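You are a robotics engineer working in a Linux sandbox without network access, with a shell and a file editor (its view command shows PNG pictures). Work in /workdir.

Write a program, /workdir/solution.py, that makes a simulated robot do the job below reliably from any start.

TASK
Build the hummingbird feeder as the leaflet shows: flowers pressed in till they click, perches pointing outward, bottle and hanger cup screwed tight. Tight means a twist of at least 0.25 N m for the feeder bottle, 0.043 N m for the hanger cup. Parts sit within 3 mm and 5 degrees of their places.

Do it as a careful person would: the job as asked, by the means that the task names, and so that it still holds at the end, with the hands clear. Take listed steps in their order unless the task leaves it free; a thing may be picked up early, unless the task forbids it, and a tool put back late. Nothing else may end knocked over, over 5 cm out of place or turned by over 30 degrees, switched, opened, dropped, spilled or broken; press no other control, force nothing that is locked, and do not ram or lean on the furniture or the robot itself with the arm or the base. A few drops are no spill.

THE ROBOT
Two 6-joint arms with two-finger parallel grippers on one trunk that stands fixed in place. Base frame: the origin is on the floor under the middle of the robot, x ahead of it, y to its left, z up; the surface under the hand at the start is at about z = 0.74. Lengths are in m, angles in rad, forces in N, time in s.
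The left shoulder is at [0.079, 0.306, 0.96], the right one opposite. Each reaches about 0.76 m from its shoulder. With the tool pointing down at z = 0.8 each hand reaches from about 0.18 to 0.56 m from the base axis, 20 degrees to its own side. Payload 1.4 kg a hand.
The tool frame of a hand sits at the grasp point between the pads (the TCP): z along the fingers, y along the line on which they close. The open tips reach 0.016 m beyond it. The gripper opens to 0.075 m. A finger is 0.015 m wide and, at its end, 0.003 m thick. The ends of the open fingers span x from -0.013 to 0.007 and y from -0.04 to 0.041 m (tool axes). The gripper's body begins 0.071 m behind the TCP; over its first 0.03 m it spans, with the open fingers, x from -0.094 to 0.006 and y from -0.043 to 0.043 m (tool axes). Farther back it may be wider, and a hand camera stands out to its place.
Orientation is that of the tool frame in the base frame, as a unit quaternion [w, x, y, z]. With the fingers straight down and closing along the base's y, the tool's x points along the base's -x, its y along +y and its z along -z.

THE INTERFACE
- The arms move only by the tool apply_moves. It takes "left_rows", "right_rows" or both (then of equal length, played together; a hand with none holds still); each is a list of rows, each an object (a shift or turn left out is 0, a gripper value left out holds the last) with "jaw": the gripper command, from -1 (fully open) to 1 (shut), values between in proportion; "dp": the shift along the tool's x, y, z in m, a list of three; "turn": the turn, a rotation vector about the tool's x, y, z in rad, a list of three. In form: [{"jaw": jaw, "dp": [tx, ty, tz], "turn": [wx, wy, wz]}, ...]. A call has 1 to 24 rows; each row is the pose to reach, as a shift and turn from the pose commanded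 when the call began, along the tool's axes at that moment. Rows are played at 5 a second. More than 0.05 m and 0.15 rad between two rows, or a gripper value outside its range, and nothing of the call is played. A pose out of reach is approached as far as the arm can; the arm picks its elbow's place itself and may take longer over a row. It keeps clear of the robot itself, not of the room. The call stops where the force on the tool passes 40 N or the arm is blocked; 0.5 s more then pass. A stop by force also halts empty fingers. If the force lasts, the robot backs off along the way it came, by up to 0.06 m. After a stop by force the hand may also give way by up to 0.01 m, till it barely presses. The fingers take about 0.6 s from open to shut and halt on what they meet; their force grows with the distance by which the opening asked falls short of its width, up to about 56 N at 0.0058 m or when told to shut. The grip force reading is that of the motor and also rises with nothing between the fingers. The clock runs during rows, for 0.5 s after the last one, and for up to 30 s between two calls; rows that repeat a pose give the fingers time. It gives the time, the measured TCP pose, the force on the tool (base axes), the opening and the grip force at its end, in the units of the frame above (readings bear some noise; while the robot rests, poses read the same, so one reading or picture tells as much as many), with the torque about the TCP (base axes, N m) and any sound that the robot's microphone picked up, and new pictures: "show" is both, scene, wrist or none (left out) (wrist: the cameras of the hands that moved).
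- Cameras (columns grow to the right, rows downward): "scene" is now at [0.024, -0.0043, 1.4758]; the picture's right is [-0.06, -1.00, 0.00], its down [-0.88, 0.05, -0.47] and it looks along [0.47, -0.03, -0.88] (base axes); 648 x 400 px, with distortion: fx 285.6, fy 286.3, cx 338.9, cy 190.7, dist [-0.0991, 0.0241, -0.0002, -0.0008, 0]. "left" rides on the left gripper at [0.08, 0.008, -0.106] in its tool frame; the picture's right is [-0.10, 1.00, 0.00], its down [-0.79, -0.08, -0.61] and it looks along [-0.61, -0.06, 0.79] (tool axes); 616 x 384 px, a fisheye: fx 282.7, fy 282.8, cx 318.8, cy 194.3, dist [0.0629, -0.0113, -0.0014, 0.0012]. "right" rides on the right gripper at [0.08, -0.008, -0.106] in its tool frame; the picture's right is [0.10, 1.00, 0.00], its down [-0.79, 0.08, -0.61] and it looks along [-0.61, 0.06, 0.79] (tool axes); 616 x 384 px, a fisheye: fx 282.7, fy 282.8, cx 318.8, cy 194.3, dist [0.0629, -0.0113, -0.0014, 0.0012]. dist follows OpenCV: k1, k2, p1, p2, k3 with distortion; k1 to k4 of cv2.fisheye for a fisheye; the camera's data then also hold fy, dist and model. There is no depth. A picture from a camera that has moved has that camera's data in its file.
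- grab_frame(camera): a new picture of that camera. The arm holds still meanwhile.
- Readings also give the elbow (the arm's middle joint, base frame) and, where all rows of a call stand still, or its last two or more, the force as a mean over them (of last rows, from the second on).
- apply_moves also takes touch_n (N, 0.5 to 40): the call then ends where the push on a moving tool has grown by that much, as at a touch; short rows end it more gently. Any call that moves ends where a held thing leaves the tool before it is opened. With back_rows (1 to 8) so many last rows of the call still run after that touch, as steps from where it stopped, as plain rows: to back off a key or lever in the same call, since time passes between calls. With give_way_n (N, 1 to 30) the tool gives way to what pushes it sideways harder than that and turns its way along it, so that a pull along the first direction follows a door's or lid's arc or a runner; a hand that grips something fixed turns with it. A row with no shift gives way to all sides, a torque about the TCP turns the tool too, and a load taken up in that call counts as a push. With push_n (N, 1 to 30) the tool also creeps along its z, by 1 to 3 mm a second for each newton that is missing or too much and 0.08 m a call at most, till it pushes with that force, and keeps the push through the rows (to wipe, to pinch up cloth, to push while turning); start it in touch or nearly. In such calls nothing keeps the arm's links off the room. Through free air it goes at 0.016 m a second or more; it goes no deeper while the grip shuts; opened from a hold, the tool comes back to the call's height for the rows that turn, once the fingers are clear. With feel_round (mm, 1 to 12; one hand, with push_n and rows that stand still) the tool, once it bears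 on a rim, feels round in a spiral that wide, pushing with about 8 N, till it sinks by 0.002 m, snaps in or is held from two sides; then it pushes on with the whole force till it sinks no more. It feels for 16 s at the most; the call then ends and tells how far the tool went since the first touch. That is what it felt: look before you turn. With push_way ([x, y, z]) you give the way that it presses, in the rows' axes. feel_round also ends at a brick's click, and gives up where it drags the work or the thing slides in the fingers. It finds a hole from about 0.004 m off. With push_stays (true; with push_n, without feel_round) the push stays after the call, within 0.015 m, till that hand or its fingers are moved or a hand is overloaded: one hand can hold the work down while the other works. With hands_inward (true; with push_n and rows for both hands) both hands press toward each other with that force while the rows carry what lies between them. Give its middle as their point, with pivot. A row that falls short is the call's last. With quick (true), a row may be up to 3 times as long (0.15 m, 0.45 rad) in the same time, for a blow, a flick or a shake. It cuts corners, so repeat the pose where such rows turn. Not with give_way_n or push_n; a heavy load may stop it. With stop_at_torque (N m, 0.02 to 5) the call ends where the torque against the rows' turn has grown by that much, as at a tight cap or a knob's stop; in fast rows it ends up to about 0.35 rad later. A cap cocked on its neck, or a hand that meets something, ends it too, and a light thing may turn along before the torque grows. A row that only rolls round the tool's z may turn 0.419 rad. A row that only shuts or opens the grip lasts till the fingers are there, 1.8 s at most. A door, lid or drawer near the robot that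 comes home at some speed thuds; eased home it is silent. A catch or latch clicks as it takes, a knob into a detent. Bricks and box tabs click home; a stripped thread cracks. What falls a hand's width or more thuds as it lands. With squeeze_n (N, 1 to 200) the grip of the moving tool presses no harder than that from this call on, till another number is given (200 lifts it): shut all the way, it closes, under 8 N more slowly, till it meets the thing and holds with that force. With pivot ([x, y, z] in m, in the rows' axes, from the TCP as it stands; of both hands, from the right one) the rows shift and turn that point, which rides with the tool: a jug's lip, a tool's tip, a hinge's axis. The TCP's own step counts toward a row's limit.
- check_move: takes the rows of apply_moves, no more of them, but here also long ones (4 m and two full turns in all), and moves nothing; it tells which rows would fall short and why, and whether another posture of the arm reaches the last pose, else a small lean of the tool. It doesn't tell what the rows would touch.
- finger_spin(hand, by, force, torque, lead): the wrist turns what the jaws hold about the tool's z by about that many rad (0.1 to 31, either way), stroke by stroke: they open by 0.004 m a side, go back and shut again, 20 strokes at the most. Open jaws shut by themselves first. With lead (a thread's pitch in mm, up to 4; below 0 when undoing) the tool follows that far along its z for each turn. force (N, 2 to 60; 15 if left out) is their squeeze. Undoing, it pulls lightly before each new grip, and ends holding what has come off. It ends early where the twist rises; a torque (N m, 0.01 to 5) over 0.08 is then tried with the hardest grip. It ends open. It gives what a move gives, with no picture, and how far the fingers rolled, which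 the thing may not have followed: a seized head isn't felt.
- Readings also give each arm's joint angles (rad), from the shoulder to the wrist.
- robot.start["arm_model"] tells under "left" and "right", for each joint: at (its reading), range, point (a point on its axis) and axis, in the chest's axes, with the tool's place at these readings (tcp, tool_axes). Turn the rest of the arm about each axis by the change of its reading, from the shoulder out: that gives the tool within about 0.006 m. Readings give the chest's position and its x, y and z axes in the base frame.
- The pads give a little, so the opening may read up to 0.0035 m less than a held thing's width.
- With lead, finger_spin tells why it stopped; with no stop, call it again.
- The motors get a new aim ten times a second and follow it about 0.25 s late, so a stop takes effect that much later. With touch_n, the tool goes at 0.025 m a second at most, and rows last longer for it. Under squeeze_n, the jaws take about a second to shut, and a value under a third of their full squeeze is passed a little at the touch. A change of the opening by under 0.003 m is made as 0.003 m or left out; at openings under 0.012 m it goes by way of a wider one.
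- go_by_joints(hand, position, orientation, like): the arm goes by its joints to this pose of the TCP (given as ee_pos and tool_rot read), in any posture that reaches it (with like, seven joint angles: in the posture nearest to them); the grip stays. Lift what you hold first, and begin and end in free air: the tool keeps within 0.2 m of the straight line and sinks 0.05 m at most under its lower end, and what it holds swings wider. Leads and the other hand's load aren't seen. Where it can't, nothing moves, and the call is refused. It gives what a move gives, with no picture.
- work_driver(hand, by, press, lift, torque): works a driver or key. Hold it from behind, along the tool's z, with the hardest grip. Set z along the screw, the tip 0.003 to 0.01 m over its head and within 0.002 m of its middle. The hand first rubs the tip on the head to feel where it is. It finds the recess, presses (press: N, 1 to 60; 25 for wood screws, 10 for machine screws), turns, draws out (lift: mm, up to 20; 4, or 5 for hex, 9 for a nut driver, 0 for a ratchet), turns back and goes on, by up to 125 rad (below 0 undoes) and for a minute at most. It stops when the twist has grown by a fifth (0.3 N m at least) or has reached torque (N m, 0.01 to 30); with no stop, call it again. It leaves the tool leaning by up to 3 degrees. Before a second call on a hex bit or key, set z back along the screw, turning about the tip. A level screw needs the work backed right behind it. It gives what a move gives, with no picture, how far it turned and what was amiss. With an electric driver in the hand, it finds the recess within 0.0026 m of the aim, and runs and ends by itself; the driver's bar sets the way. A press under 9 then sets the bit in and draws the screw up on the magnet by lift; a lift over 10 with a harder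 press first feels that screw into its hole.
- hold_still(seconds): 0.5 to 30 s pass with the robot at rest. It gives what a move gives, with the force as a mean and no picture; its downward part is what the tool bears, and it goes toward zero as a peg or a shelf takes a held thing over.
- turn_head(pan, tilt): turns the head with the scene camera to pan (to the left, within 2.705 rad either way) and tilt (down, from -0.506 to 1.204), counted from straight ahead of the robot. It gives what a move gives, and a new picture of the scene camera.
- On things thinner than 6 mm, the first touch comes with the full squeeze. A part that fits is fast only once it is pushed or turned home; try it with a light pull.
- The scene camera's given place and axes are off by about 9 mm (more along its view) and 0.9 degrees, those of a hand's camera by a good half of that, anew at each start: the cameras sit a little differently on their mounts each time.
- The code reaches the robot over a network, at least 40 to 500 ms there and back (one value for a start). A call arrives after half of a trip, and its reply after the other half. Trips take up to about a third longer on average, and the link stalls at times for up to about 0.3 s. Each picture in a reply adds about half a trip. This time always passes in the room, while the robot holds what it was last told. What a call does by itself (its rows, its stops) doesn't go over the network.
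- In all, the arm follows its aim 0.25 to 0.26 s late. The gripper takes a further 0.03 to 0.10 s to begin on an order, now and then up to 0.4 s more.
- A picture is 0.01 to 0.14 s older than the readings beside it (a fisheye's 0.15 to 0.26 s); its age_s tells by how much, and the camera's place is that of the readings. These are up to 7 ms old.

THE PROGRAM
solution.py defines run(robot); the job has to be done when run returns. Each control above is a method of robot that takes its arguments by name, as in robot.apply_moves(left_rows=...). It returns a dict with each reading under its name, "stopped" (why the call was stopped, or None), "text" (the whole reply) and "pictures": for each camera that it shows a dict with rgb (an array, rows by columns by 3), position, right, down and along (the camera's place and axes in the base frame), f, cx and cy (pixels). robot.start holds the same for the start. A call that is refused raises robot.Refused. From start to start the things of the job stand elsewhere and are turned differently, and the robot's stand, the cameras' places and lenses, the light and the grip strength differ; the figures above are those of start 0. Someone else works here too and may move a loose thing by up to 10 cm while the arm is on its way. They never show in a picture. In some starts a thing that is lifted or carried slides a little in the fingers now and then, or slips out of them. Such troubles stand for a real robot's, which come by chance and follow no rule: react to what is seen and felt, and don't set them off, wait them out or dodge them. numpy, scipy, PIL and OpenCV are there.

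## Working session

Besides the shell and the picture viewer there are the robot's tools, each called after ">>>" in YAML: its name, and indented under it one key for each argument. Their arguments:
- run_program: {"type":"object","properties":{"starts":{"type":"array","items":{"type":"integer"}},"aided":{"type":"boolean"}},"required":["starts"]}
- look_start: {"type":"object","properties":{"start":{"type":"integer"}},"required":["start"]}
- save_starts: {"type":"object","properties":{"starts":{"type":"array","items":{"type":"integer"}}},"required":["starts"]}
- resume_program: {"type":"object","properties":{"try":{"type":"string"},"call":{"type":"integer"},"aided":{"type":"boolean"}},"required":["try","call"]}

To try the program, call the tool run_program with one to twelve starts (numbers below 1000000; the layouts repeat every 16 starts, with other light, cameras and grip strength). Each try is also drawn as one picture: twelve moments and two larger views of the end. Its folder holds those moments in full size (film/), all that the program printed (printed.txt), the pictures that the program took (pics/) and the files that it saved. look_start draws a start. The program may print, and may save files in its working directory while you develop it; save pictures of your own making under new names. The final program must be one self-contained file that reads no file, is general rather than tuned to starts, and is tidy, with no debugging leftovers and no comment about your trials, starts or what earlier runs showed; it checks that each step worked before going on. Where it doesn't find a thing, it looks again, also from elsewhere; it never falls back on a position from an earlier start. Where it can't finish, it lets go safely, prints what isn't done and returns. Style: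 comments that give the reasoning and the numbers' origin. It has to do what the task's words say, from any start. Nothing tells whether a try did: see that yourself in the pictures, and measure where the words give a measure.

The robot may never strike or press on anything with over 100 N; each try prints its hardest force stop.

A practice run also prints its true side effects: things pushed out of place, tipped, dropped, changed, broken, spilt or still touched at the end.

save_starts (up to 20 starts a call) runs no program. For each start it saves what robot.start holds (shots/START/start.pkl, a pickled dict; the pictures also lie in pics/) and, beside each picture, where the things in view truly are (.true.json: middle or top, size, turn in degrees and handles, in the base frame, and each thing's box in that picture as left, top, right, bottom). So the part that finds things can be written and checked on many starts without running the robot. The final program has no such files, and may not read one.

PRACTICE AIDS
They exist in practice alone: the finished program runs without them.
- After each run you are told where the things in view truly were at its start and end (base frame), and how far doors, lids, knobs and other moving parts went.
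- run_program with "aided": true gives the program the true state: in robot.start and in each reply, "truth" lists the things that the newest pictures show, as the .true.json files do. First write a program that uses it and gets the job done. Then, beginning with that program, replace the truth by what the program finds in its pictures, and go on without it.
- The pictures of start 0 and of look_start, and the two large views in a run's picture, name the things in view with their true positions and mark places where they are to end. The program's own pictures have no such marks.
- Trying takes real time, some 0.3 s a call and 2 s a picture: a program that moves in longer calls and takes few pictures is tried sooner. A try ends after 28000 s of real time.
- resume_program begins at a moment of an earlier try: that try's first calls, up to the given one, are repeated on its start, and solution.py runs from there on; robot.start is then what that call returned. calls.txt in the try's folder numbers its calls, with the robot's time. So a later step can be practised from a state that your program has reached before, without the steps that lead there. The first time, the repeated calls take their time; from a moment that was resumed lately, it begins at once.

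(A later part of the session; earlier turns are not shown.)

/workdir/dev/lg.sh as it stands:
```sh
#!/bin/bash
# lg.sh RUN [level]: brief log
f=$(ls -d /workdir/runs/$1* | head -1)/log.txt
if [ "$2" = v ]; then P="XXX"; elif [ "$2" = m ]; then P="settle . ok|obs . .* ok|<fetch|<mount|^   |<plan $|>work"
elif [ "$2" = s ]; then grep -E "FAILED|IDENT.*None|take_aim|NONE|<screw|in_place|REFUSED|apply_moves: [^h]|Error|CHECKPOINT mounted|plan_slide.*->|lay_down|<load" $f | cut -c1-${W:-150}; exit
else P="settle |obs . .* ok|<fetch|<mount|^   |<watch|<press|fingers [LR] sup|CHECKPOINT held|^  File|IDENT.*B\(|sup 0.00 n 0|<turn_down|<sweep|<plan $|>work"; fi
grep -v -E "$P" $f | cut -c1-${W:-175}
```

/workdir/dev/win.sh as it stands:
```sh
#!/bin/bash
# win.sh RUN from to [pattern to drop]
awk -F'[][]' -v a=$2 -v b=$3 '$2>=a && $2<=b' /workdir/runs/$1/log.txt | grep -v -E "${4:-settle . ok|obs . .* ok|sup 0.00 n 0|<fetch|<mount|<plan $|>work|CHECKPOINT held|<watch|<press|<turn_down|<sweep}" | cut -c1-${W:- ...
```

>>> run_program:
  starts: [97,99,100,101,102,103,104,105,107,108,109,110]

```text
start 97: the program ran to its end; ended at 1904 s after 968 calls; force stops 0; side effects: none; picture: runs/049_start97/film.png
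truly, at the start (base frame, m): feeder basin middle [0.469, -0.022, 0.76], turned 91.0 degrees; feeder cover middle [0.338, 0.165, 0.749], turned 26.0 degrees; feeder perch middle [0.54, -0.304, 0.754], turned -51.0 degrees; feeder perch middle [0.364, -0.39, 0.747], turned 105.0 degrees; feeder perch middle [0.495, -0.446, 0.754], turned -161.0 degrees; feeder flower middle [0.485, 0.329, 0.752], turned 28.0 degrees; feeder flower middle [0.302, 0.035, 0.752], turned -11.0 degrees; feeder flower middle [0.458, 0.178, 0.752], turned 105.0 degrees; feeder bottle middle [0.495, -0.15, 0.768], turned -173.0 degrees; hanger cup middle [0.391, -0.426, 0.767], turned 53.0 degrees; bottle rack middle [0.358, -0.231, 0.755], turned -103.0 degrees; perch board middle [0.505, -0.33, 0.755], turned -90.0 degrees; flower board middle [0.512, 0.223, 0.752], turned -101.0 degrees; water filter leaflet middle [0.681, -0.29, 0.873], turned 90.0 degrees
truly, at the end (base frame, m): feeder basin middle [0.364, 0.006, 0.76], turned 58.0 degrees; feeder cover middle [0.356, 0.011, 0.775], turned 177.0 degrees; feeder perch middle [0.425, -0.032, 0.761], turned -32.0 degrees; feeder perch middle [0.36, 0.092, 0.761], turned 88.0 degrees; feeder perch middle [0.285, -0.027, 0.761], turned -152.0 degrees; feeder flower middle [0.39, -0.011, 0.772], turned -2.0 degrees; feeder flower middle [0.358, 0.051, 0.772], turned -123.0 degrees; feeder flower middle [0.321, -0.008, 0.772], turned -121.0 degrees; feeder bottle middle [0.356, 0.011, 0.837], turned -10.0 degrees; hanger cup middle [0.356, 0.011, 0.929], turned -32.0 degrees; bottle rack middle [0.358, -0.231, 0.755], turned -103.0 degrees; perch board middle [0.505, -0.33, 0.755], turned -90.0 degrees; new diaphragm middle [0.41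, -0.73, 0.749], turned -90.0 degrees; flower board middle [0.512, 0.223, 0.752], turned -101.0 degrees
Trying again: no hand can mount the hanger cup as it is held.
undone [] real 2461 cpu 180

start 99: the program ran to its end; ended at 1755 s after 916 calls; force stops 0; side effects: none; picture: runs/049_start99/film.png
truly, at the start (base frame, m): feeder basin middle [0.517, -0.108, 0.76], turned -86.0 degrees; feeder cover middle [0.444, 0.091, 0.749], turned -85.0 degrees; feeder perch middle [0.539, -0.451, 0.755], turned 111.0 degrees; feeder perch middle [0.48, -0.55, 0.747], turned -124.0 degrees; feeder perch middle [0.337, -0.277, 0.747], turned -175.0 degrees; feeder flower middle [0.444, 0.19, 0.752], turned -4.0 degrees; feeder flower middle [0.512, 0.286, 0.752], turned -29.0 degrees; feeder flower middle [0.529, 0.196, 0.752], turned -23.0 degrees; feeder bottle middle [0.38, -0.181, 0.768], turned 84.0 degrees; hanger cup middle [0.389, -0.404, 0.767], turned 156.0 degrees; bottle rack middle [0.444, -0.304, 0.755], turned -86.0 degrees; perch board middle [0.568, -0.368, 0.755], turned -88.0 degrees; flower board middle [0.568, 0.176, 0.752], turned -86.0 degrees
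truly, at the end (base frame, m): feeder basin middle [0.385, -0.056, 0.76], turned -102.0 degrees; feeder cover middle [0.393, -0.058, 0.775], turned -103.0 degrees; feeder perch middle [0.418, -0.135, 0.761], turned -72.0 degrees; feeder perch middle [0.448, 0.002, 0.761], turned 48.0 degrees; feeder perch middle [0.314, -0.041, 0.761], turned 168.0 degrees; feeder flower middle [0.42, -0.029, 0.772], turned -101.0 degrees; feeder flower middle [0.405, -0.096, 0.772], turned -162.0 degrees; feeder flower middle [0.354, -0.05, 0.772], turned 79.0 degrees; feeder bottle middle [0.393, -0.058, 0.837], turned 23.0 degrees; hanger cup middle [0.393, -0.058, 0.929], turned 48.0 degrees; bottle rack middle [0.444, -0.304, 0.755], turned -86.0 degrees; perch board middle [0.568, -0.368, 0.755], turned -88.0 degrees
undone [] real 2372 cpu 167

start 100: the program ran to its end; ended at 1839 s after 1110 calls; force stops 0; side effects: none; picture: runs/049_start100/film.png
truly, at the start (base frame, m): feeder basin middle [0.46, -0.032, 0.76], turned -166.0 degrees; feeder cover middle [0.457, 0.195, 0.749], turned 37.0 degrees; feeder perch middle [0.566, -0.297, 0.751], turned -167.0 degrees; feeder perch middle [0.626, -0.204, 0.751], turned -91.0 degrees; feeder perch middle [0.526, -0.394, 0.747], turned 23.0 degrees; feeder flower middle [0.653, 0.291, 0.752], turned 4.0 degrees; feeder flower middle [0.601, 0.245, 0.76], turned 149.0 degrees; feeder flower middle [0.576, 0.31, 0.752], turned -147.0 degrees; feeder bottle middle [0.394, -0.251, 0.768], turned -122.0 degrees; hanger cup middle [0.549, -0.143, 0.767], turned -135.0 degrees; bottle rack middle [0.48, -0.26, 0.755], turned -90.0 degrees; perch board middle [0.605, -0.33, 0.755], turned -90.0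 degrees; flower board middle [0.61, 0.19, 0.752], turned -90.0 degrees
truly, at the end (base frame, m): feeder basin middle [0.436, 0.159, 0.76], turned 147.0 degrees; feeder cover middle [0.432, 0.152, 0.775], turned -93.0 degrees; feeder perch middle [0.35, 0.156, 0.761], turned 177.0 degrees; feeder perch middle [0.469, 0.08, 0.761], turned -63.0 degrees; feeder perch middle [0.475, 0.22, 0.761], turned 57.0 degrees; feeder flower middle [0.453, 0.185, 0.772], turned -154.0 degrees; feeder flower middle [0.392, 0.154, 0.772], turned 88.0 degrees; feeder flower middle [0.45, 0.116, 0.772], turned 148.0 degrees; feeder bottle middle [0.431, 0.152, 0.837], turned 39.0 degrees; hanger cup middle [0.431, 0.152, 0.929], turned -35.0 degrees; bottle rack middle [0.48, -0.26, 0.755], turned -90.0 degrees; new diaphragm middle [0.51, -0.73, 0.749], turned -90.0 degrees; perch board middle [0.605, -0.33, 0.755], turned -90.0 degrees
Trying again: no hand can mount the perch as it is held.
Trying again: the right arm stopped: stopped in row 10 (right hand): the held thing left the tool; the commanded pose is now the measured one.
Trying again: no hand can mount the perch as it is held.
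Trying again: the bottle is the other way round.
undone [] real 2466 cpu 196

start 101: the program ran to its end; ended at 907 s after 526 calls; force stops 0; side effects: none; picture: runs/049_start101/film.png
truly, at the start (base frame, m): feeder basin middle [0.417, -0.17, 0.76], turned -90.0 degrees; feeder cover middle [0.274, 0.066, 0.749], turned 124.0 degrees; feeder perch middle [0.44, -0.293, 0.75], turned -40.0 degrees; feeder perch middle [0.389, -0.544, 0.747], turned 87.0 degrees; feeder perch middle [0.485, -0.41, 0.751], turned 160.0 degrees; feeder flower middle [0.274, -0.065, 0.752], turned -139.0 degrees; feeder flower middle [0.498, 0.204, 0.752], turned -34.0 degrees; feeder flower middle [0.386, 0.08, 0.752], turned 31.0 degrees; feeder bottle middle [0.29, -0.201, 0.768], turned 42.0 degrees; hanger cup middle [0.261, -0.406, 0.763], turned -107.0 degrees; bottle rack middle [0.33, -0.36, 0.755], turned -90.0 degrees; perch board middle [0.455, -0.43, 0.755], turned -90.0 degrees; flower board middle [0.465, 0.119, 0.752], turned -85.0 degrees; feeder leaflet middle [0.629, 0.05, 0.873], turned -90.0 degrees; water filter leaflet middle [0.631, -0.39, 0.873], turned 90.0 degrees
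truly, at the end (base frame, m): feeder basin middle [0.412, -0.168, 0.76], turned -88.0 degrees; feeder cover middle [0.42, -0.168, 0.775], turned 152.0 degrees; feeder perch middle [0.463, -0.236, 0.761], turned -58.0 degrees; feeder perch middle [0.459, -0.097, 0.761], turned 62.0 degrees; feeder perch middle [0.485, -0.41, 0.751], turned 160.0 degrees; feeder flower middle [0.381, -0.169, 0.772], turned 152.0 degrees; feeder flower middle [0.44, -0.133, 0.772], turned -122.0 degrees; feeder flower middle [0.442, -0.202, 0.772], turned -147.0 degrees; feeder bottle middle [0.282, -0.192, 0.768], turned 133.0 degrees; hanger cup middle [0.261, -0.406, 0.763], turned -107.0 degrees; bottle rack middle [0.33, -0.36, 0.755], turned -90.0 degrees; perch board middle [0.455, -0.43, 0.755], turned -90.0 degrees; water filter leaflet middle [0.631, -0.39, 0.873], turned 90.0 degrees; new diaphragm middle [0.36, -0.83, 0.749], turned -90.0 degrees
Trying again: the right hand does not get to the perch.
Trying again: there is no way to take and mount a perch.
Trying again: there is no way to take and mount a perch.
Trying again: there is no way to take and mount a perch.
Trying again: there is no way to take and mount a perch.
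Trying again: there is no way to take and mount a perch.
Trying again: there is no way to take and mount a perch.
Trying again: there is no way to take and mount a perch.
Trying again: there is no way to take and mount a perch.
Trying again: there is no way to take and mount a perch.
Trying again: there is no way to take and mount a perch.
Trying again: there is no way to take and mount a perch.
Trying again: there is no way to take and mount a perch.
Giving up there is no way to take and mount a perch
undone ['perch 3', 'bottle', 'hanger cup'] real 1206 cpu 193

start 102: the program ran to its end; ended at 2114 s after 1193 calls; force stops 0; side effects: none; picture: runs/049_start102/film.png
truly, at the start (base frame, m): feeder basin middle [0.417, -0.07, 0.76], turned -90.0 degrees; feeder cover middle [0.316, 0.143, 0.749], turned 62.0 degrees; feeder perch middle [0.454, -0.2, 0.751], turned -142.0 degrees; feeder perch middle [0.456, -0.342, 0.765], turned 160.0 degrees; feeder perch middle [0.478, -0.528, 0.747], turned -85.0 degrees; feeder flower middle [0.44, 0.029, 0.752], turned 78.0 degrees; feeder flower middle [0.489, 0.104, 0.752], turned 53.0 degrees; feeder flower middle [0.246, 0.035, 0.752], turned -37.0 degrees; feeder bottle middle [0.242, -0.003, 0.768], turned -73.0 degrees; hanger cup middle [0.32, -0.42, 0.763], turned -170.0 degrees; bottle rack middle [0.33, -0.26, 0.755], turned -90.0 degrees; perch board middle [0.455, -0.33, 0.755], turned -90.0 degrees; flower board middle [0.462, 0.191, 0.752], turned -94.0 degrees; water filter leaflet middle [0.631, -0.29, 0.873], turned 90.0 degrees; feeder leaflet middle [0.637, 0.153, 0.873], turned -92.0 degrees
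truly, at the end (base frame, m): feeder basin middle [0.359, -0.062, 0.76], turned -89.0 degrees; feeder cover middle [0.367, -0.062, 0.775], turned 31.0 degrees; feeder perch middle [0.286, -0.063, 0.761], turned -179.0 degrees; feeder perch middle [0.409, -0.131, 0.761], turned -59.0 degrees; feeder perch middle [0.406, 0.009, 0.761], turned 61.0 degrees; feeder flower middle [0.327, -0.062, 0.772], turned -148.0 degrees; feeder flower middle [0.388, -0.096, 0.772], turned 61.0 degrees; feeder flower middle [0.387, -0.027, 0.772], turned -59.0 degrees; feeder bottle middle [0.367, -0.062, 0.837], turned -71.0 degrees; hanger cup middle [0.367, -0.062, 0.929], turned -28.0 degrees; bottle rack middle [0.33, -0.26, 0.755], turned -90.0 degrees; perch board middle [0.455, -0.33, 0.755], turned -90.0 degrees; new diaphragm middle [0.36, -0.73, 0.749], turned -90.0 degrees; flower board middle [0.462, 0.191, 0.752], turned -94.0 degrees; water filter leaflet middle [0.64, -0.297, 0.873], turned 89.0 degrees
Trying again: the flower is not where it was.
Trying again: the flower does not go into its seat.
Trying again: no hand can mount the flower as it is held.
undone [] real 2783 cpu 240

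start 103: the program ran to its end; ended at 1516 s after 870 calls; force stops 0; side effects: none; picture: runs/049_start103/film.png
truly, at the start (base frame, m): feeder basin middle [0.475, 0.03, 0.76], turned -91.0 degrees; feeder cover middle [0.402, 0.311, 0.749], turned -42.0 degrees; feeder perch middle [0.551, -0.126, 0.755], turned 151.0 degrees; feeder perch middle [0.551, -0.259, 0.755], turned 124.0 degrees; feeder perch middle [0.554, -0.395, 0.747], turned -71.0 degrees; feeder flower middle [0.468, 0.187, 0.752], turned 139.0 degrees; feeder flower middle [0.514, 0.364, 0.752], turned 28.0 degrees; feeder flower middle [0.408, 0.132, 0.752], turned -102.0 degrees; feeder bottle middle [0.345, -0.261, 0.768], turned 66.0 degrees; hanger cup middle [0.429, -0.304, 0.763], turned 86.0 degrees; bottle rack middle [0.43, -0.16, 0.755], turned -90.0 degrees; perch board middle [0.555, -0.23, 0.755], turned -90.0 degrees; flower board middle [0.56, 0.29, 0.752], turned -90.0 degrees; water filter leaflet middle [0.731, -0.19, 0.873], turned 90.0 degrees
truly, at the end (base frame, m): feeder basin middle [0.38, 0.044, 0.76], turned 172.0 degrees; feeder cover middle [0.38, 0.036, 0.775], turned 173.0 degrees; feeder perch middle [0.304, 0.005, 0.761], turned -158.0 degrees; feeder perch middle [0.39, 0.116, 0.761], turned 82.0 degrees; feeder perch middle [0.444, -0.013, 0.761], turned -37.0 degrees; feeder flower middle [0.342, 0.021, 0.772], turned 112.0 degrees; feeder flower middle [0.411, 0.011, 0.772], turned 52.0 degrees; feeder flower middle [0.385, 0.075, 0.772], turned 113.0 degrees; feeder bottle middle [0.379, 0.036, 0.837], turned -125.0 degrees; hanger cup middle [0.379, 0.036, 0.929], turned 142.0 degrees; new diaphragm middle [0.46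, -0.63, 0.749], turned -90.0 degrees; flower board middle [0.56, 0.29, 0.752], turned -90.0 degrees; bottle rack middle [0.43, -0.16, 0.755], turned -90.0 degrees
Trying again: the left arm stopped: stopped in row 8 (left hand): the held thing left the tool; the commanded pose is now the measured one.
undone [] real 2156 cpu 160

start 104: the program ran to its end; ended at 2229 s after 1258 calls; force stops 0; side effects: hb bottle on the floor; picture: runs/049_start104/film.png
truly, at the start (base frame, m): feeder basin middle [0.36, 0.009, 0.76], turned -95.0 degrees; feeder cover middle [0.265, 0.178, 0.749], turned -83.0 degrees; feeder perch middle [0.396, -0.25, 0.763], turned -15.0 degrees; feeder perch middle [0.255, -0.398, 0.747], turned 49.0 degrees; feeder perch middle [0.387, -0.17, 0.763], turned -13.0 degrees; feeder flower middle [0.283, 0.27, 0.752], turned 92.0 degrees; feeder flower middle [0.336, 0.201, 0.752], turned 170.0 degrees; feeder flower middle [0.187, 0.082, 0.752], turned 134.0 degrees; feeder bottle middle [0.184, -0.175, 0.768], turned -1.0 degrees; hanger cup middle [0.259, -0.213, 0.771], turned 122.0 degrees; bottle rack middle [0.25, -0.21, 0.755], turned -100.0 degrees; perch board middle [0.404, -0.266, 0.755], turned -78.0 degrees; water filter leaflet middle [0.581, -0.24, 0.873], turned 90.0 degrees; flower board middle [0.385, 0.239, 0.752], turned -95.0 degrees; feeder leaflet middle [0.564, 0.2, 0.873], turned -92.0 degrees
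truly, at the end (base frame, m): feeder basin middle [0.331, 0.064, 0.76], turned -118.0 degrees; feeder cover middle [0.339, 0.06, 0.775], turned 123.0 degrees; feeder perch middle [0.266, 0.097, 0.761], turned 153.0 degrees; feeder perch middle [0.342, -0.021, 0.761], turned -87.0 degrees; feeder perch middle [0.406, 0.103, 0.761], turned 32.0 degrees; feeder flower middle [0.372, 0.081, 0.772], turned -176.0 degrees; feeder flower middle [0.303, 0.078, 0.772], turned 123.0 degrees; feeder flower middle [0.34, 0.02, 0.772], turned 63.0 degrees; hanger cup middle [0.259, -0.213, 0.771], turned 122.0 degrees; new diaphragm middle [0.31, -0.68, 0.749], turned -90.0 degrees; perch board middle [0.404, -0.266, 0.755], turned -78.0 degrees; bottle rack middle [0.25, -0.21, 0.755], turned -100.0 degrees; flower board middle [0.385, 0.239, 0.752], turned -95.0 degrees; valve leaflet middle [0.579, -0.68, 0.873], turned -90.0 degrees; water filter leaflet middle [0.581, -0.24, 0.873], turned 90.0 degrees; feeder leaflet middle [0.564, 0.2, 0.873], turned -92.0 degrees
Trying again: no hand can mount the perch as it is held.
Trying again: something is in the way of the bottle.
Trying again: there is no way to take and mount a bottle.
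Trying again: there is no way to take and mount a bottle.
Trying again: there is no way to take and mount a bottle.
Trying again: there is no way to take and mount a bottle.
Trying again: there is no way to take and mount a bottle.
Trying again: there is no way to take and mount a bottle.
Trying again: there is no way to take and mount a bottle.
Trying again: there is no way to take and mount a bottle.
Trying again: there is no way to take and mount a bottle.
Trying again: there is no way to take and mount a bottle.
Trying again: there is no way to take and mount a bottle.
Giving up there is no way to take and mount a bottle
undone ['bottle', 'hanger cup'] real 2336 cpu 201

start 105: the program ran to its end; ended at 1794 s after 825 calls; force stops 0; side effects: none; picture: runs/049_start105/film.png
truly, at the start (base frame, m): feeder basin middle [0.386, -0.122, 0.76], turned -94.0 degrees; feeder cover middle [0.27, 0.07, 0.749], turned 42.0 degrees; feeder perch middle [0.406, -0.259, 0.755], turned -153.0 degrees; feeder perch middle [0.335, -0.535, 0.747], turned 109.0 degrees; feeder perch middle [0.345, -0.477, 0.747], turned 19.0 degrees; feeder flower middle [0.408, 0.286, 0.752], turned -65.0 degrees; feeder flower middle [0.45, 0.173, 0.752], turned 149.0 degrees; feeder flower middle [0.252, -0.15, 0.752], turned -127.0 degrees; feeder bottle middle [0.214, -0.242, 0.773], turned -100.0 degrees; hanger cup middle [0.235, -0.461, 0.763], turned -76.0 degrees; bottle rack middle [0.28, -0.31, 0.755], turned -90.0 degrees; perch board middle [0.405, -0.362, 0.755], turned -88.0 degrees; flower board middle [0.41, 0.14, 0.752], turned -90.0 degrees; water filter leaflet middle [0.581, -0.34, 0.873], turned 90.0 degrees; feeder leaflet middle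 [0.589, 0.1, 0.873], turned -89.0 degrees
truly, at the end (base frame, m): feeder basin middle [0.346, -0.09, 0.76], turned -147.0 degrees; feeder cover middle [0.35, -0.097, 0.775], turned -148.0 degrees; feeder perch middle [0.306, -0.029, 0.761], turned 123.0 degrees; feeder perch middle [0.314, -0.17, 0.761], turned -117.0 degrees; feeder perch middle [0.432, -0.093, 0.761], turned 3.0 degrees; feeder flower middle [0.329, -0.064, 0.772], turned 63.0 degrees; feeder flower middle [0.332, -0.133, 0.772], turned 33.0 degrees; feeder flower middle [0.391, -0.095, 0.772], turned 152.0 degrees; feeder bottle middle [0.351, -0.097, 0.837], turned 105.0 degrees; hanger cup middle [0.351, -0.097, 0.929], turned -85.0 degrees; bottle rack middle [0.28, -0.31, 0.755], turned -90.0 degrees; perch board middle [0.405, -0.362, 0.755], turned -88.0 degrees; water filter leaflet middle [0.581, -0.34, 0.873], turned 90.0 degrees; new diaphragm middle [0.31, -0.78, 0.749], turned -90.0 degrees; flower board middle [0.41, 0.14, 0.752], turned -90.0 degrees
undone [] real 2340 cpu 141

start 107: the program ran to its end; ended at 1738 s after 1158 calls; force stops 0; side effects: none; picture: runs/049_start107/film.png
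truly, at the start (base frame, m): feeder basin middle [0.425, 0.039, 0.76], turned -79.0 degrees; feeder cover middle [0.338, 0.229, 0.749], turned 70.0 degrees; feeder perch middle [0.464, -0.422, 0.747], turned -174.0 degrees; feeder perch middle [0.42, -0.168, 0.765], turned 72.0 degrees; feeder perch middle [0.231, -0.102, 0.747], turned 139.0 degrees; feeder flower middle [0.365, 0.338, 0.752], turned 27.0 degrees; feeder flower middle [0.307, 0.109, 0.752], turned 20.0 degrees; feeder flower middle [0.276, 0.053, 0.752], turned 66.0 degrees; feeder bottle middle [0.252, -0.2, 0.768], turned -107.0 degrees; hanger cup middle [0.296, -0.292, 0.763], turned -121.0 degrees; bottle rack middle [0.33, -0.16, 0.755], turned -90.0 degrees; flower board middle [0.46, 0.29, 0.752], turned -90.0 degrees; perch board middle [0.454, -0.233, 0.755], turned -89.0 degrees; feeder leaflet middle [0.638, 0.257, 0.873], turned -90.0 degrees; water filter leaflet middle [0.631, -0.19, 0.873], turned 90.0 degrees
truly, at the end (base frame, m): feeder basin middle [0.367, 0.068, 0.76], turned -154.0 degrees; feeder cover middle [0.37, 0.061, 0.775], turned -34.0 degrees; feeder perch middle [0.549, -0.186, 0.749], turned -3.0 degrees; feeder perch middle [0.325, -0.007, 0.761], turned -124.0 degrees; feeder perch middle [0.335, 0.133, 0.761], turned 116.0 degrees; feeder flower middle [0.41, 0.058, 0.772], turned -124.0 degrees; feeder flower middle [0.353, 0.096, 0.772], turned -34.0 degrees; feeder flower middle [0.348, 0.027, 0.772], turned -94.0 degrees; feeder bottle middle [0.252, -0.2, 0.768], turned -107.0 degrees; hanger cup middle [0.296, -0.292, 0.763], turned -121.0 degrees; new diaphragm middle [0.36, -0.63, 0.749], turned -90.0 degrees; flower board middle [0.46, 0.29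, 0.752], turned -90.0 degrees; perch board middle [0.454, -0.233, 0.755], turned -89.0 degrees; bottle rack middle [0.33, -0.16, 0.755], turned -90.0 degrees; valve leaflet middle [0.629, -0.63, 0.873], turned -90.0 degrees; valve bonnet middle [0.41, -0.85, 0.832], turned -90.0 degrees
Trying again: the left arm stopped: stopped in row 10 (left hand): the held thing left the tool; the commanded pose is now the measured one.
Trying again: the right arm stopped: stopped in row 14 (right hand): the held thing left the tool; the commanded pose is now the measured one.
Trying again: there is no way to take and mount a perch.
Trying again: there is no way to take and mount a perch.
Trying again: there is no way to take and mount a perch.
Trying again: there is no way to take and mount a perch.
Trying again: there is no way to take and mount a perch.
Trying again: there is no way to take and mount a perch.
Trying again: there is no way to take and mount a perch.
Trying again: there is no way to take and mount a perch.
Trying again: there is no way to take and mount a perch.
Trying again: there is no way to take and mount a perch.
Trying again: there is no way to take and mount a perch.
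Trying again: there is no way to take and mount a perch.
Giving up there is no way to take and mount a perch
undone ['perch 3', 'bottle', 'hanger cup'] real 1973 cpu 185

start 108: the program ran to its end; ended at 1474 s after 871 calls; force stops 0; side effects: none; picture: runs/049_start108/film.png
truly, at the start (base frame, m): feeder basin middle [0.584, -0.025, 0.76], turned -93.0 degrees; feeder cover middle [0.49, 0.142, 0.749], turned -96.0 degrees; feeder perch middle [0.431, -0.034, 0.747], turned -175.0 degrees; feeder perch middle [0.644, -0.4, 0.757], turned 80.0 degrees; feeder perch middle [0.461, -0.42, 0.747], turned -9.0 degrees; feeder flower middle [0.387, 0.056, 0.752], turned -141.0 degrees; feeder flower middle [0.49, 0.253, 0.752], turned -15.0 degrees; feeder flower middle [0.541, 0.249, 0.752], turned -65.0 degrees; feeder bottle middle [0.383, -0.2, 0.768], turned -79.0 degrees; hanger cup middle [0.513, -0.279, 0.771], turned 106.0 degrees; bottle rack middle [0.475, -0.243, 0.755], turned -76.0 degrees; perch board middle [0.6, -0.305, 0.755], turned -90.0 degrees; flower board middle [0.61, 0.24, 0.752], turned -90.0 degrees
truly, at the end (base frame, m): feeder basin middle [0.445, 0.18, 0.76], turned -174.0 degrees; feeder cover middle [0.446, 0.171, 0.775], turned -174.0 degrees; feeder perch middle [0.38, 0.123, 0.761], turned -144.0 degrees; feeder perch middle [0.437, 0.252, 0.761], turned 96.0 degrees; feeder perch middle [0.521, 0.139, 0.761], turned -23.0 degrees; feeder flower middle [0.414, 0.148, 0.772], turned -173.0 degrees; feeder flower middle [0.483, 0.155, 0.772], turned 66.0 degrees; feeder flower middle [0.442, 0.211, 0.772], turned 127.0 degrees; feeder bottle middle [0.446, 0.171, 0.837], turned 88.0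 degrees; hanger cup middle [0.446, 0.171, 0.929], turned 5.0 degrees; bottle rack middle [0.475, -0.243, 0.755], turned -76.0 degrees; new diaphragm middle [0.51, -0.68, 0.749], turned -90.0 degrees
Trying again: no hand can mount the perch as it is held.
undone [] real 2049 cpu 143

start 109: the program ran to its end; ended at 1398 s after 842 calls; force stops 0; side effects: none; picture: runs/049_start109/film.png
truly, at the start (base frame, m): feeder basin middle [0.502, -0.01, 0.76], turned 66.0 degrees; feeder cover middle [0.423, 0.231, 0.749], turned 110.0 degrees; feeder perch middle [0.571, -0.207, 0.759], turned -179.0 degrees; feeder perch middle [0.507, -0.164, 0.751], turned -27.0 degrees; feeder perch middle [0.527, -0.427, 0.747], turned 0.0 degrees; feeder flower middle [0.6, 0.213, 0.752], turned 142.0 degrees; feeder flower middle [0.521, 0.371, 0.752], turned 150.0 degrees; feeder flower middle [0.529, 0.13, 0.752], turned -28.0 degrees; feeder bottle middle [0.353, -0.377, 0.768], turned -139.0 degrees; hanger cup middle [0.361, -0.263, 0.771], turned 173.0 degrees; bottle rack middle [0.397, -0.231, 0.755], turned -98.0 degrees; perch board middle [0.542, -0.275, 0.755], turned -87.0 degrees; flower board middle [0.56, 0.256, 0.752], turned -92.0 degrees; water filter leaflet middle [0.731, -0.24, 0.873], turned 90.0 degrees
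truly, at the end (base frame, m): feeder basin middle [0.398, 0.059, 0.76], turned 21.0 degrees; feeder cover middle [0.395, 0.067, 0.775], turned 21.0 degrees; feeder perch middle [0.314, 0.079, 0.761], turned 171.0 degrees; feeder perch middle [0.445, 0.13, 0.761], turned 52.0 degrees; feeder perch middle [0.424, -0.009, 0.761], turned -69.0 degrees; feeder flower middle [0.409, 0.03, 0.772], turned 141.0 degrees; feeder flower middle [0.355, 0.073, 0.772], turned 22.0 degrees; feeder flower middle [0.42, 0.098, 0.772], turned -40.0 degrees; feeder bottle middle [0.395, 0.067, 0.837], turned 100.0 degrees; hanger cup middle [0.395, 0.067, 0.929], turned -42.0 degrees; bottle rack middle [0.397, -0.231, 0.755], turned -98.0 degrees; new diaphragm middle [0.46, -0.68, 0.749], turned -90.0 degrees; perch board middle [0.542, -0.275, 0.755], turned -87.0 degrees; flower board middle [0.56, 0.256, 0.752], turned -92.0 degrees
undone [] real 2009 cpu 152

start 110: the program ran to its end; ended at 1681 s after 977 calls; force stops 0; side effects: none; picture: runs/049_start110/film.png
truly, at the start (base frame, m): feeder basin middle [0.408, -0.007, 0.76], turned -88.0 degrees; feeder cover middle [0.308, 0.24, 0.749], turned 69.0 degrees; feeder perch middle [0.238, -0.103, 0.747], turned 125.0 degrees; feeder perch middle [0.449, -0.125, 0.747], turned -2.0 degrees; feeder perch middle [0.458, -0.423, 0.747], turned -155.0 degrees; feeder flower middle [0.409, 0.377, 0.752], turned 148.0 degrees; feeder flower middle [0.241, -0.003, 0.752], turned -133.0 degrees; feeder flower middle [0.439, 0.102, 0.752], turned -146.0 degrees; feeder bottle middle [0.266, -0.303, 0.772], turned -95.0 degrees; hanger cup middle [0.341, -0.439, 0.763], turned -10.0 degrees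; bottle rack middle [0.346, -0.202, 0.755], turned -90.0 degrees; flower board middle [0.46, 0.24, 0.752], turned -90.0 degrees; perch board middle [0.455, -0.28, 0.755], turned -90.0 degrees; feeder leaflet middle [0.608, 0.202, 0.873], turned -89.0 degrees; water filter leaflet middle [0.631, -0.24, 0.873], turned 90.0 degrees; new diaphragm middle [0.36, -0.68, 0.749], turned -90.0 degrees
truly, at the end (base frame, m): feeder basin middle [0.334, 0.028, 0.76], turned -91.0 degrees; feeder cover middle [0.342, 0.027, 0.775], turned 149.0 degrees; feeder perch middle [0.384, 0.097, 0.761], turned 59.0 degrees; feeder perch middle [0.261, 0.029, 0.761], turned 179.0 degrees; feeder perch middle [0.381, -0.044, 0.761], turned -61.0 degrees; feeder flower middle [0.363, 0.062, 0.772], turned -91.0 degrees; feeder flower middle [0.362, -0.008, 0.772], turned 89.0 degrees; feeder flower middle [0.302, 0.028, 0.772], turned 149.0 degrees; feeder bottle middle [0.342, 0.027, 0.837], turned -137.0 degrees; hanger cup middle [0.342, 0.027, 0.929], turned -28.0 degrees; new diaphragm middle [0.36, -0.68, 0.749], turned -90.0 degrees; perch board middle [0.455, -0.28, 0.755], turned -90.0 degrees; bottle rack middle [0.346, -0.202, 0.755], turned -90.0 degrees; flower board middle [0.46, 0.24, 0.752], turned -90.0 degrees
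undone [] real 2313 cpu 169
```

```bash
cd /workdir/dev; W=170 sh lg.sh 049_start101 s | head -40; echo; grep -E "perch" ../runs/049_start101/log.txt | grep -E "IDENT|>grasp|^   " | cut -c1-190
```

```text
[50] >take_aim left lag [-4. -8.  4.  7. -8.  8.] F [0.  1.2 0.2]
[51] >take_aim right lag [ -3. -11.   5.  -7.   8.  11.] F [ 1.5  1.  -0.4]
[174] in_place cover aside 0.4 height 0.4 angle 0.1
[174] CHECKPOINT mounted cover t=315 cpu=64
[174] >take_aim left lag [ -7. -12.   6.   6.  -9. -11.] F [ 1.2 -0.2  0.1]
[175] >take_aim right lag [ -4. -20.  -5.   3.  -4.  -4.] F [ 0.1 -0.3 -0.2]
[216] CHECKPOINT mounted flower 1 t=381 cpu=69
[255] CHECKPOINT mounted flower 3 t=436 cpu=75
[301] CHECKPOINT mounted flower 2 t=500 cpu=82
[301] >take_aim left lag [ -6. -21.   8.   6. -11.  -9.] F [ 1.1 -1.4 -0.7]
[302] >take_aim right lag [-7. -9.  8.  3.  3. -6.] F [ 0.  -0.9 -0.1]
[341] in_place perch 2 aside 0.1 height 0.9 angle 1.2
[341] CHECKPOINT mounted perch 2 t=558 cpu=85
[392] FAILED the right hand does not get to the perch
[393] >lay_down left perch9
[402] >take_aim left lag [ -4. -18. -14.  14.  10. -10.] F [-0.6 -0.5 -1.1]
[403] >take_aim right lag [ -4.  -9. -11.   6.   2.  -4.] F [ 0.1 -0.4 -0.8]
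[489] in_place perch 1 aside 0.1 height 1.0 angle 1.1
[489] CHECKPOINT mounted perch 1 t=799 cpu=109
[489] <plan NONE
[489] FAILED there is no way to take and mount a perch
[489] >take_aim left lag [ -5.  -8. -13.  10.   7.  -8.] F [ 1.1  0.  -0.7]
[490] >take_aim right lag [  7. -17.  -8.   5.   7.   4.] F [ 0.2 -0.4  0.3]
[494] <plan NONE
[494] FAILED there is no way to take and mount a perch
[494] >take_aim left lag [ 0.  1.  5. -0.  1.  0.] F [ 0.7 -0.5  0.5]
[495] >take_aim right lag [ -3. -14.  10.   5.  -7.  -9.] F [ 1.2 -0.5  0.9]
[497] <plan NONE
[497] FAILED there is no way to take and mount a perch
[497] >take_aim left lag [-1.  0. -2. -0. -0. -0.] F [ 0.2  0.5 -0.4]
[498] >take_aim right lag [-1.  0. -2.  2. -2. -0.] F [-0.1  0.7  0.2]
[500] <plan NONE
[500] FAILED there is no way to take and mount a perch
[500] >take_aim left lag [0. 0. 0. 0. 0. 0.] F [-0.2  0.1  0.6]
[501] >take_aim right lag [-0. -0.  0. -0.  1. -0.] F [0.5 0.  0.5]
[503] <plan NONE
[503] FAILED there is no way to take and mount a perch
[503] >take_aim left lag [-0. -0. -0.  0. -1. -0.] F [ 0.  -0.9 -0.1]
[504] >take_aim right lag [0. 0. 0. 0. 0. 0.] F [ 0.7  0.6 -0.2]
[506] <plan NONE

[110] IDENT at [ 0.421 -0.29 ] -> perch9(404.2 -286.4 3.0 | yaw -41.8 tilt 33.5) [0.86 0.85 0.85 0.85 0.41 0.41] 5.8s
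[117] IDENT at [ 0.484 -0.428] -> perch7(488.8 -420.6 -0.1 | yaw 158.9 tilt 23.8) [0.84 0.83 0.83 0.7  0.62 0.36] 14.6s
[124] IDENT at [ 0.376 -0.554] -> perch5(368.4 -570.5 1.8 | yaw 86.8 tilt 35.0) [0.87 0.87 0.87 0.87 0.87 0.63] 13.8s
[136] IDENT at [ 0.437 -0.428] -> perchB(438.3 -434.6 0.7 | yaw -90.8 tilt 0.1) [0.78 0.78 0.78 0.78 0.77 0.66] 32.3s
[308] >grasp right perch5 (369.4 -570.0 1.1 | yaw 87.0 tilt 35.1) k60 w13 at [ 2.   0.  41.3] z [ 0.  0. -1.] open 29 tilt 35 c 3.2
[341] >grasp right perch9 (404.6 -285.4 3.1 | yaw -41.5 tilt 33.3) k54 w13 at [-5.283  0.    38.283] z [ 0.707  0.    -0.707] open 29 tilt 21 c 1.6
[433] IDENT at [ 0.328 -0.068] -> perch9(336.1 -45.3 8.6 | yaw -44.1 tilt 89.7) [0.82 0.81 0.81 0.81 0.81 0.81] 3.6s
[433] >grasp left perch9 (336.1 -45.3 8.6 | yaw -44.1 tilt 89.7) k663 w5 at [36.295 23.432 25.   ] z [-0.259 -0.966  0.   ] open 21 tilt 5 c 2.3
   perch5 (438.2 -113.4 3.6 | yaw 61.5 tilt 0.7) mid [ 0.445 -0.1    0.761]
   perch7 (488.8 -420.2 0.4 | yaw 159.1 tilt 23.9) mid [ 0.47  -0.413  0.75 ]
   perch9 (440.3 -225.8 4.6 | yaw -58.5 tilt 1.7) mid [ 0.448 -0.239  0.761]
   perchB (438.7 -433.9 0.4 | yaw -90.5 tilt 0.1) mid [ 0.439 -0.434  0.755]
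```

```bash
cd /workdir/dev; grep -E "bottle|FAILED|lay_down|hand_over|take_aim" ../runs/049_start104/log.txt | awk -F'[][]' '$2<760' | grep -v -E "take_aim|bottleB" | cut -c1-200 | tail -60
```

```text
[90] obs R bottle ok sup 0.65 n 181 rel [-2.2 -0.3 -0.4 mm -0.1 1.1 -0.0 deg] own 2.4 0.0s
[90] IDENT at [ 0.181 -0.152] -> bottle(175.5 -252.1 27.5 | yaw -92.6 tilt 88.6) [0.68 0.67 0.67 0.67 0.67 0.66] 12.4s
[93] obs R bottle ok sup 0.59 n 37 rel [-0.4 0.2 -0.1 mm 0.4 0.4 0.0 deg] own 0.6 0.1s
[97] obs R bottle ok sup 0.54 n 132 rel [-0.1 1.0 1.1 mm -0.1 0.3 -0.1 deg] own 0.6 0.2s
[165] obs R bottle ok sup 0.60 n 81 rel [0.2 1.1 0.3 mm 0.1 -0.1 -0.1 deg] own 0.5 0.1s
[168] obs R bottle ok sup 0.45 n 116 rel [0.3 0.3 -1.2 mm 0.1 -0.4 -0.0 deg] own 0.4 0.0s
[315] >hand_over left k120 w23 at [ 0.  -0.  30.3] z [-0.  0. -1.] at (330.9 105.3 145.6 | yaw -94.2 tilt 114.9)
[337] <hand_over width 23.9 grip off [-0.9 0.5 0.6 mm 2.3 0.8 0.9 deg]
[441] >hand_over right k113 w10 at [0.  9.8 8. ] z [-0. -1. -0.] at (321.6 113.0 101.6 | yaw 157.0 tilt 130.7)
[459] <hand_over width 9.4 grip off [-0.2 -0.4 1.2 mm 0.3 -0.0 0.1 deg]
[459] >hand_over left k61 w13 at [ 2.   0.  41.3] z [ 0.  0. -1.] at (328.7 105.9 146.3 | yaw -111.2 tilt 142.6)
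[485] <hand_over width 13.3 grip off [0.7 0.1 -0.1 mm 0.3 -0.3 0.7 deg]
[485] FAILED no hand can mount the perch as it is held
[485] >lay_down right perch9
[552] CHECKPOINT stage bottle t=1043 cpu=109
[558] >grasp right bottle (177.9 -252.7 27.1 | yaw -92.7 tilt 88.4) k674 w25 at [6.223 6.223 9.   ] z [-0.707 -0.707 -0.   ] open 34 tilt 45 c 8.2
[563] obs R bottle ok sup 0.32 0.69 0.58 n 129 rel [3.7 4.5 3.1 mm -1.9 -1.1 0.0 deg] own 6.6 0.1s
[567] obs R bottle ok sup 0.73 n 141 rel [0.0 0.3 0.2 mm 0.4 0.1 0.0 deg] own 0.4 0.0s
[577] obs R bottle ok sup 0.49 0.62 0.72 0.61 0.63 0.68 0.41 0.15 0.54 0.63 0.57 0.63 0.56 0.35 0.56 n 150 rel [0.6 -1.4 2.1 mm -2.2 2.0 0.0 deg] own 2.6 0.4s
[577] CHECKPOINT held bottle t=1089 cpu=117
[577] >hand_over right k490 w55 at [ -0.    0.  112.8] z [ 0.  0. -1.] at (331.1 -91.8 92.6 | yaw 105.1 tilt 138.3)
[581] obs R bottle ok sup 0.51 0.55 0.46 n 140 rel [0.1 0.0 -0.2 mm 0.4 -0.5 0.0 deg] own 0.2 0.3s
[586] obs L bottle NO sup 0.08 0.09 0.13 0.19 0.19 0.12 0.01 0.10 0.22 0.12 0.09 0.13 0.15 0.03 0.12 n 133 rel [0.0 0.0 0.0 mm 0.0 0.0 0.0 deg] own 0.0 0.7s
[590] obs L bottle ok sup 0.55 0.72 0.51 n 128 rel [1.2 -2.7 -1.4 mm 0.0 -0.8 -0.1 deg] own 0.2 0.2s
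[597] obs L bottle NO sup 0.07 0.05 0.12 0.09 0.16 0.10 0.00 0.11 0.15 0.11 0.08 0.06 0.14 0.03 0.08 n 145 rel [0.0 0.0 0.0 mm 0.0 0.0 0.0 deg] own 0.0 0.8s
[609] obs L bottle NO sup 0.08 0.12 0.19 0.09 0.18 0.16 0.12 0.15 0.12 0.18 0.11 0.11 0.13 0.07 0.08 n 135 rel [0.0 0.0 0.0 mm 0.0 0.0 0.0 deg] own 0.0 0.8s
[609] <hand_over width 54.9 grip off [-2.8 5.7 -0.3 mm -1.4 -0.4 0.3 deg]
[616] obs L bottle NO sup 0.07 0.11 0.12 0.05 0.13 0.17 0.09 0.10 0.06 0.09 0.07 0.10 0.12 0.10 0.13 n 130 rel [0.0 0.0 0.0 mm 0.0 0.0 0.0 deg] own 0.0 0.9s
[621] obs L bottle NO sup 0.06 0.10 0.13 0.03 0.08 0.17 0.10 0.06 0.05 0.09 0.06 0.10 0.14 0.12 0.09 n 144 rel [0.0 0.0 0.0 mm 0.0 0.0 0.0 deg] own 0.0 0.8s
[621] obs R bottle ok sup 0.30 0.52 n 62 rel [-3.7 -6.0 -0.2 mm -1.9 2.0 0.0 deg] own 7.0 0.1s
[621] FAILED the right arm finds no place to look from
[622] obs L bottle NO sup 0.06 0.09 0.15 0.08 0.14 0.15 0.08 0.04 0.08 0.11 0.07 0.14 0.11 0.07 0.11 n 139 rel [0.0 0.0 0.0 mm 0.0 0.0 0.0 deg] own 0.0 0.9s
[624] obs L bottle NO sup 0.06 0.06 0.13 0.07 0.15 0.12 0.10 0.08 0.10 0.09 0.09 0.17 0.12 0.07 0.11 n 138 rel [0.0 0.0 0.0 mm 0.0 0.0 0.0 deg] own 0.0 0.9s
[631] obs L bottle NO sup 0.06 0.06 0.10 0.11 0.13 0.16 0.09 0.09 0.10 0.08 0.10 0.15 0.12 0.10 0.10 n 138 rel [0.0 0.0 0.0 mm 0.0 0.0 0.0 deg] own 0.0 1.0s
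[631] FAILED something is in the way of the bottle
[631] >lay_down left bottle
[650] obs R bottle NO sup 0.02 0.06 0.01 0.01 0.00 0.03 0.02 0.06 0.02 0.06 0.03 0.00 0.06 0.06 n 129 rel [0.0 0.0 0.0 mm 0.0 0.0 0.0 deg] own 0.0 0.6s
[654] obs R bottle NO sup 0.04 0.04 0.04 0.05 0.04 0.03 0.03 0.04 0.06 0.05 0.07 0.02 0.09 0.04 n 140 rel [0.0 0.0 0.0 mm 0.0 0.0 0.0 deg] own 0.0 0.6s
[692] FAILED there is no way to take and mount a bottle
[699] obs R bottle NO sup 0.03 0.05 0.01 0.03 0.01 0.03 0.04 0.05 0.04 0.06 0.03 0.00 0.07 0.05 n 137 rel [0.0 0.0 0.0 mm 0.0 0.0 0.0 deg] own 0.0 0.6s
[703] obs R bottle NO sup 0.06 0.06 0.04 0.06 0.04 0.03 0.03 0.06 0.07 0.04 0.06 0.03 0.09 0.06 n 137 rel [0.0 0.0 0.0 mm 0.0 0.0 0.0 deg] own 0.0 0.6s
[742] FAILED there is no way to take and mount a bottle
[749] obs R bottle NO sup 0.03 0.01 0.01 0.02 0.02 0.03 0.02 0.01 0.02 0.05 0.05 0.00 0.06 0.01 n 134 rel [0.0 0.0 0.0 mm 0.0 0.0 0.0 deg] own 0.0 1.4s
[753] obs R bottle NO sup 0.04 0.05 0.05 0.06 0.05 0.03 0.03 0.05 0.08 0.05 0.06 0.03 0.11 0.05 n 139 rel [0.0 0.0 0.0 mm 0.0 0.0 0.0 deg] own 0.0 0.6s
   bottle unknown
```

```bash
cd /workdir/dev; W=200 sh win.sh 049_start104 577 645 'obs . basin|obs . bottle|CHECKPOINT' | head -40; python3 ov.py 049:104 577-631
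```

```text
[577] <take width 25.0 grip off [2.1 0.2 -0.4 mm -0.6 2.9 0.0 deg]
[577] <fetch None
[577] >hand_over right k490 w55 at [ -0.    0.  112.8] z [ 0.  0. -1.] at (331.1 -91.8 92.6 | yaw 105.1 tilt 138.3)
[596] settle l NO 2 [-1.0 1.1 -0.3 mm -0.4 -0.3 0.2 deg] -> [-0.8 0.9 -0.5 mm -0.3 -0.1 0.2 deg]
[603] settle l NO 5 [-3.1 3.9 -0.5 mm -0.8 -0.3 0.2 deg] -> [-1.5 2.8 -0.3 mm -0.7 -0.2 0.0 deg]
[609] <hand_over width 54.9 grip off [-2.8 5.7 -0.3 mm -1.4 -0.4 0.3 deg]
[609] >insert left seat [ 0.   0.  22.8] basin (337.7 -5.6 1.6 | yaw -63.4 tilt 0.1)
[616] <watch 1/1 in base (-1.8 1.3 56.7 | yaw 119.3 tilt 0.3) sd [9.1 9.2 1.2 mm 4.6 4.6 0.2 deg] F -1.1
[621] <watch 2/2 in base (5.2 1.0 56.7 | yaw 119.3 tilt 2.7) sd [5.4 3.0 0.9 mm 1.6 2.8 0.1 deg] F -1.1
[621] FAILED the right arm finds no place to look from
[622] <watch 1/1 in base (5.3 0.9 56.8 | yaw 119.3 tilt 2.8) sd [5.4 3.0 0.9 mm 1.6 2.8 0.1 deg] F -1.1
[624] <watch 1/1 in base (5.7 0.6 57.1 | yaw 120.1 tilt 1.5) sd [5.4 3.0 0.9 mm 1.6 2.8 0.1 deg] F 2.9
[627] settle l NO 3 [2.6 5.6 -15.3 mm 1.4 -0.6 -0.1 deg] -> [2.5 5.9 -15.0 mm 1.4 -0.6 -0.1 deg]
[628] >take_aim left lag [  5.  56.  37. -40.  14.   3.] F [-0.1  1.  10.4]
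[630] <press [-0. -0. -4.] z 172.2 F [0.5, -0.3, 3.8] w 54.3
[630] <plunge aim [ 0.   0.  22.8] at [-2.8 -5.5 34.5] mouth 15.8 F [ 0.5 -0.3  3.8]
[631] <watch 1/1 in base (6.3 0.1 57.3 | yaw 119.6 tilt 2.2) sd [5.4 3.0 0.9 mm 1.6 2.8 0.1 deg] F 3.8
[631] FAILED something is in the way of the bottle
[631] >lay_down left bottle
[640] apply_moves: heard: thud
[641] apply_moves: heard: thud
[641] >take_aim left lag [  8.   6.  -4.   5. -10.   7.] F [-1.1  0.3 -0.5]
[642] >take_aim right lag [ -3.  -8. -11.   7.   7.   5.] F [ 1.1 -0.3 -0.6]
[643] <watch 0/0 in base (0.0 0.0 22.8 | yaw 107.3 tilt 0.0) sd [0.3 0.3 3.3 mm 0.3 0.3 0.0 deg] F []
17
```

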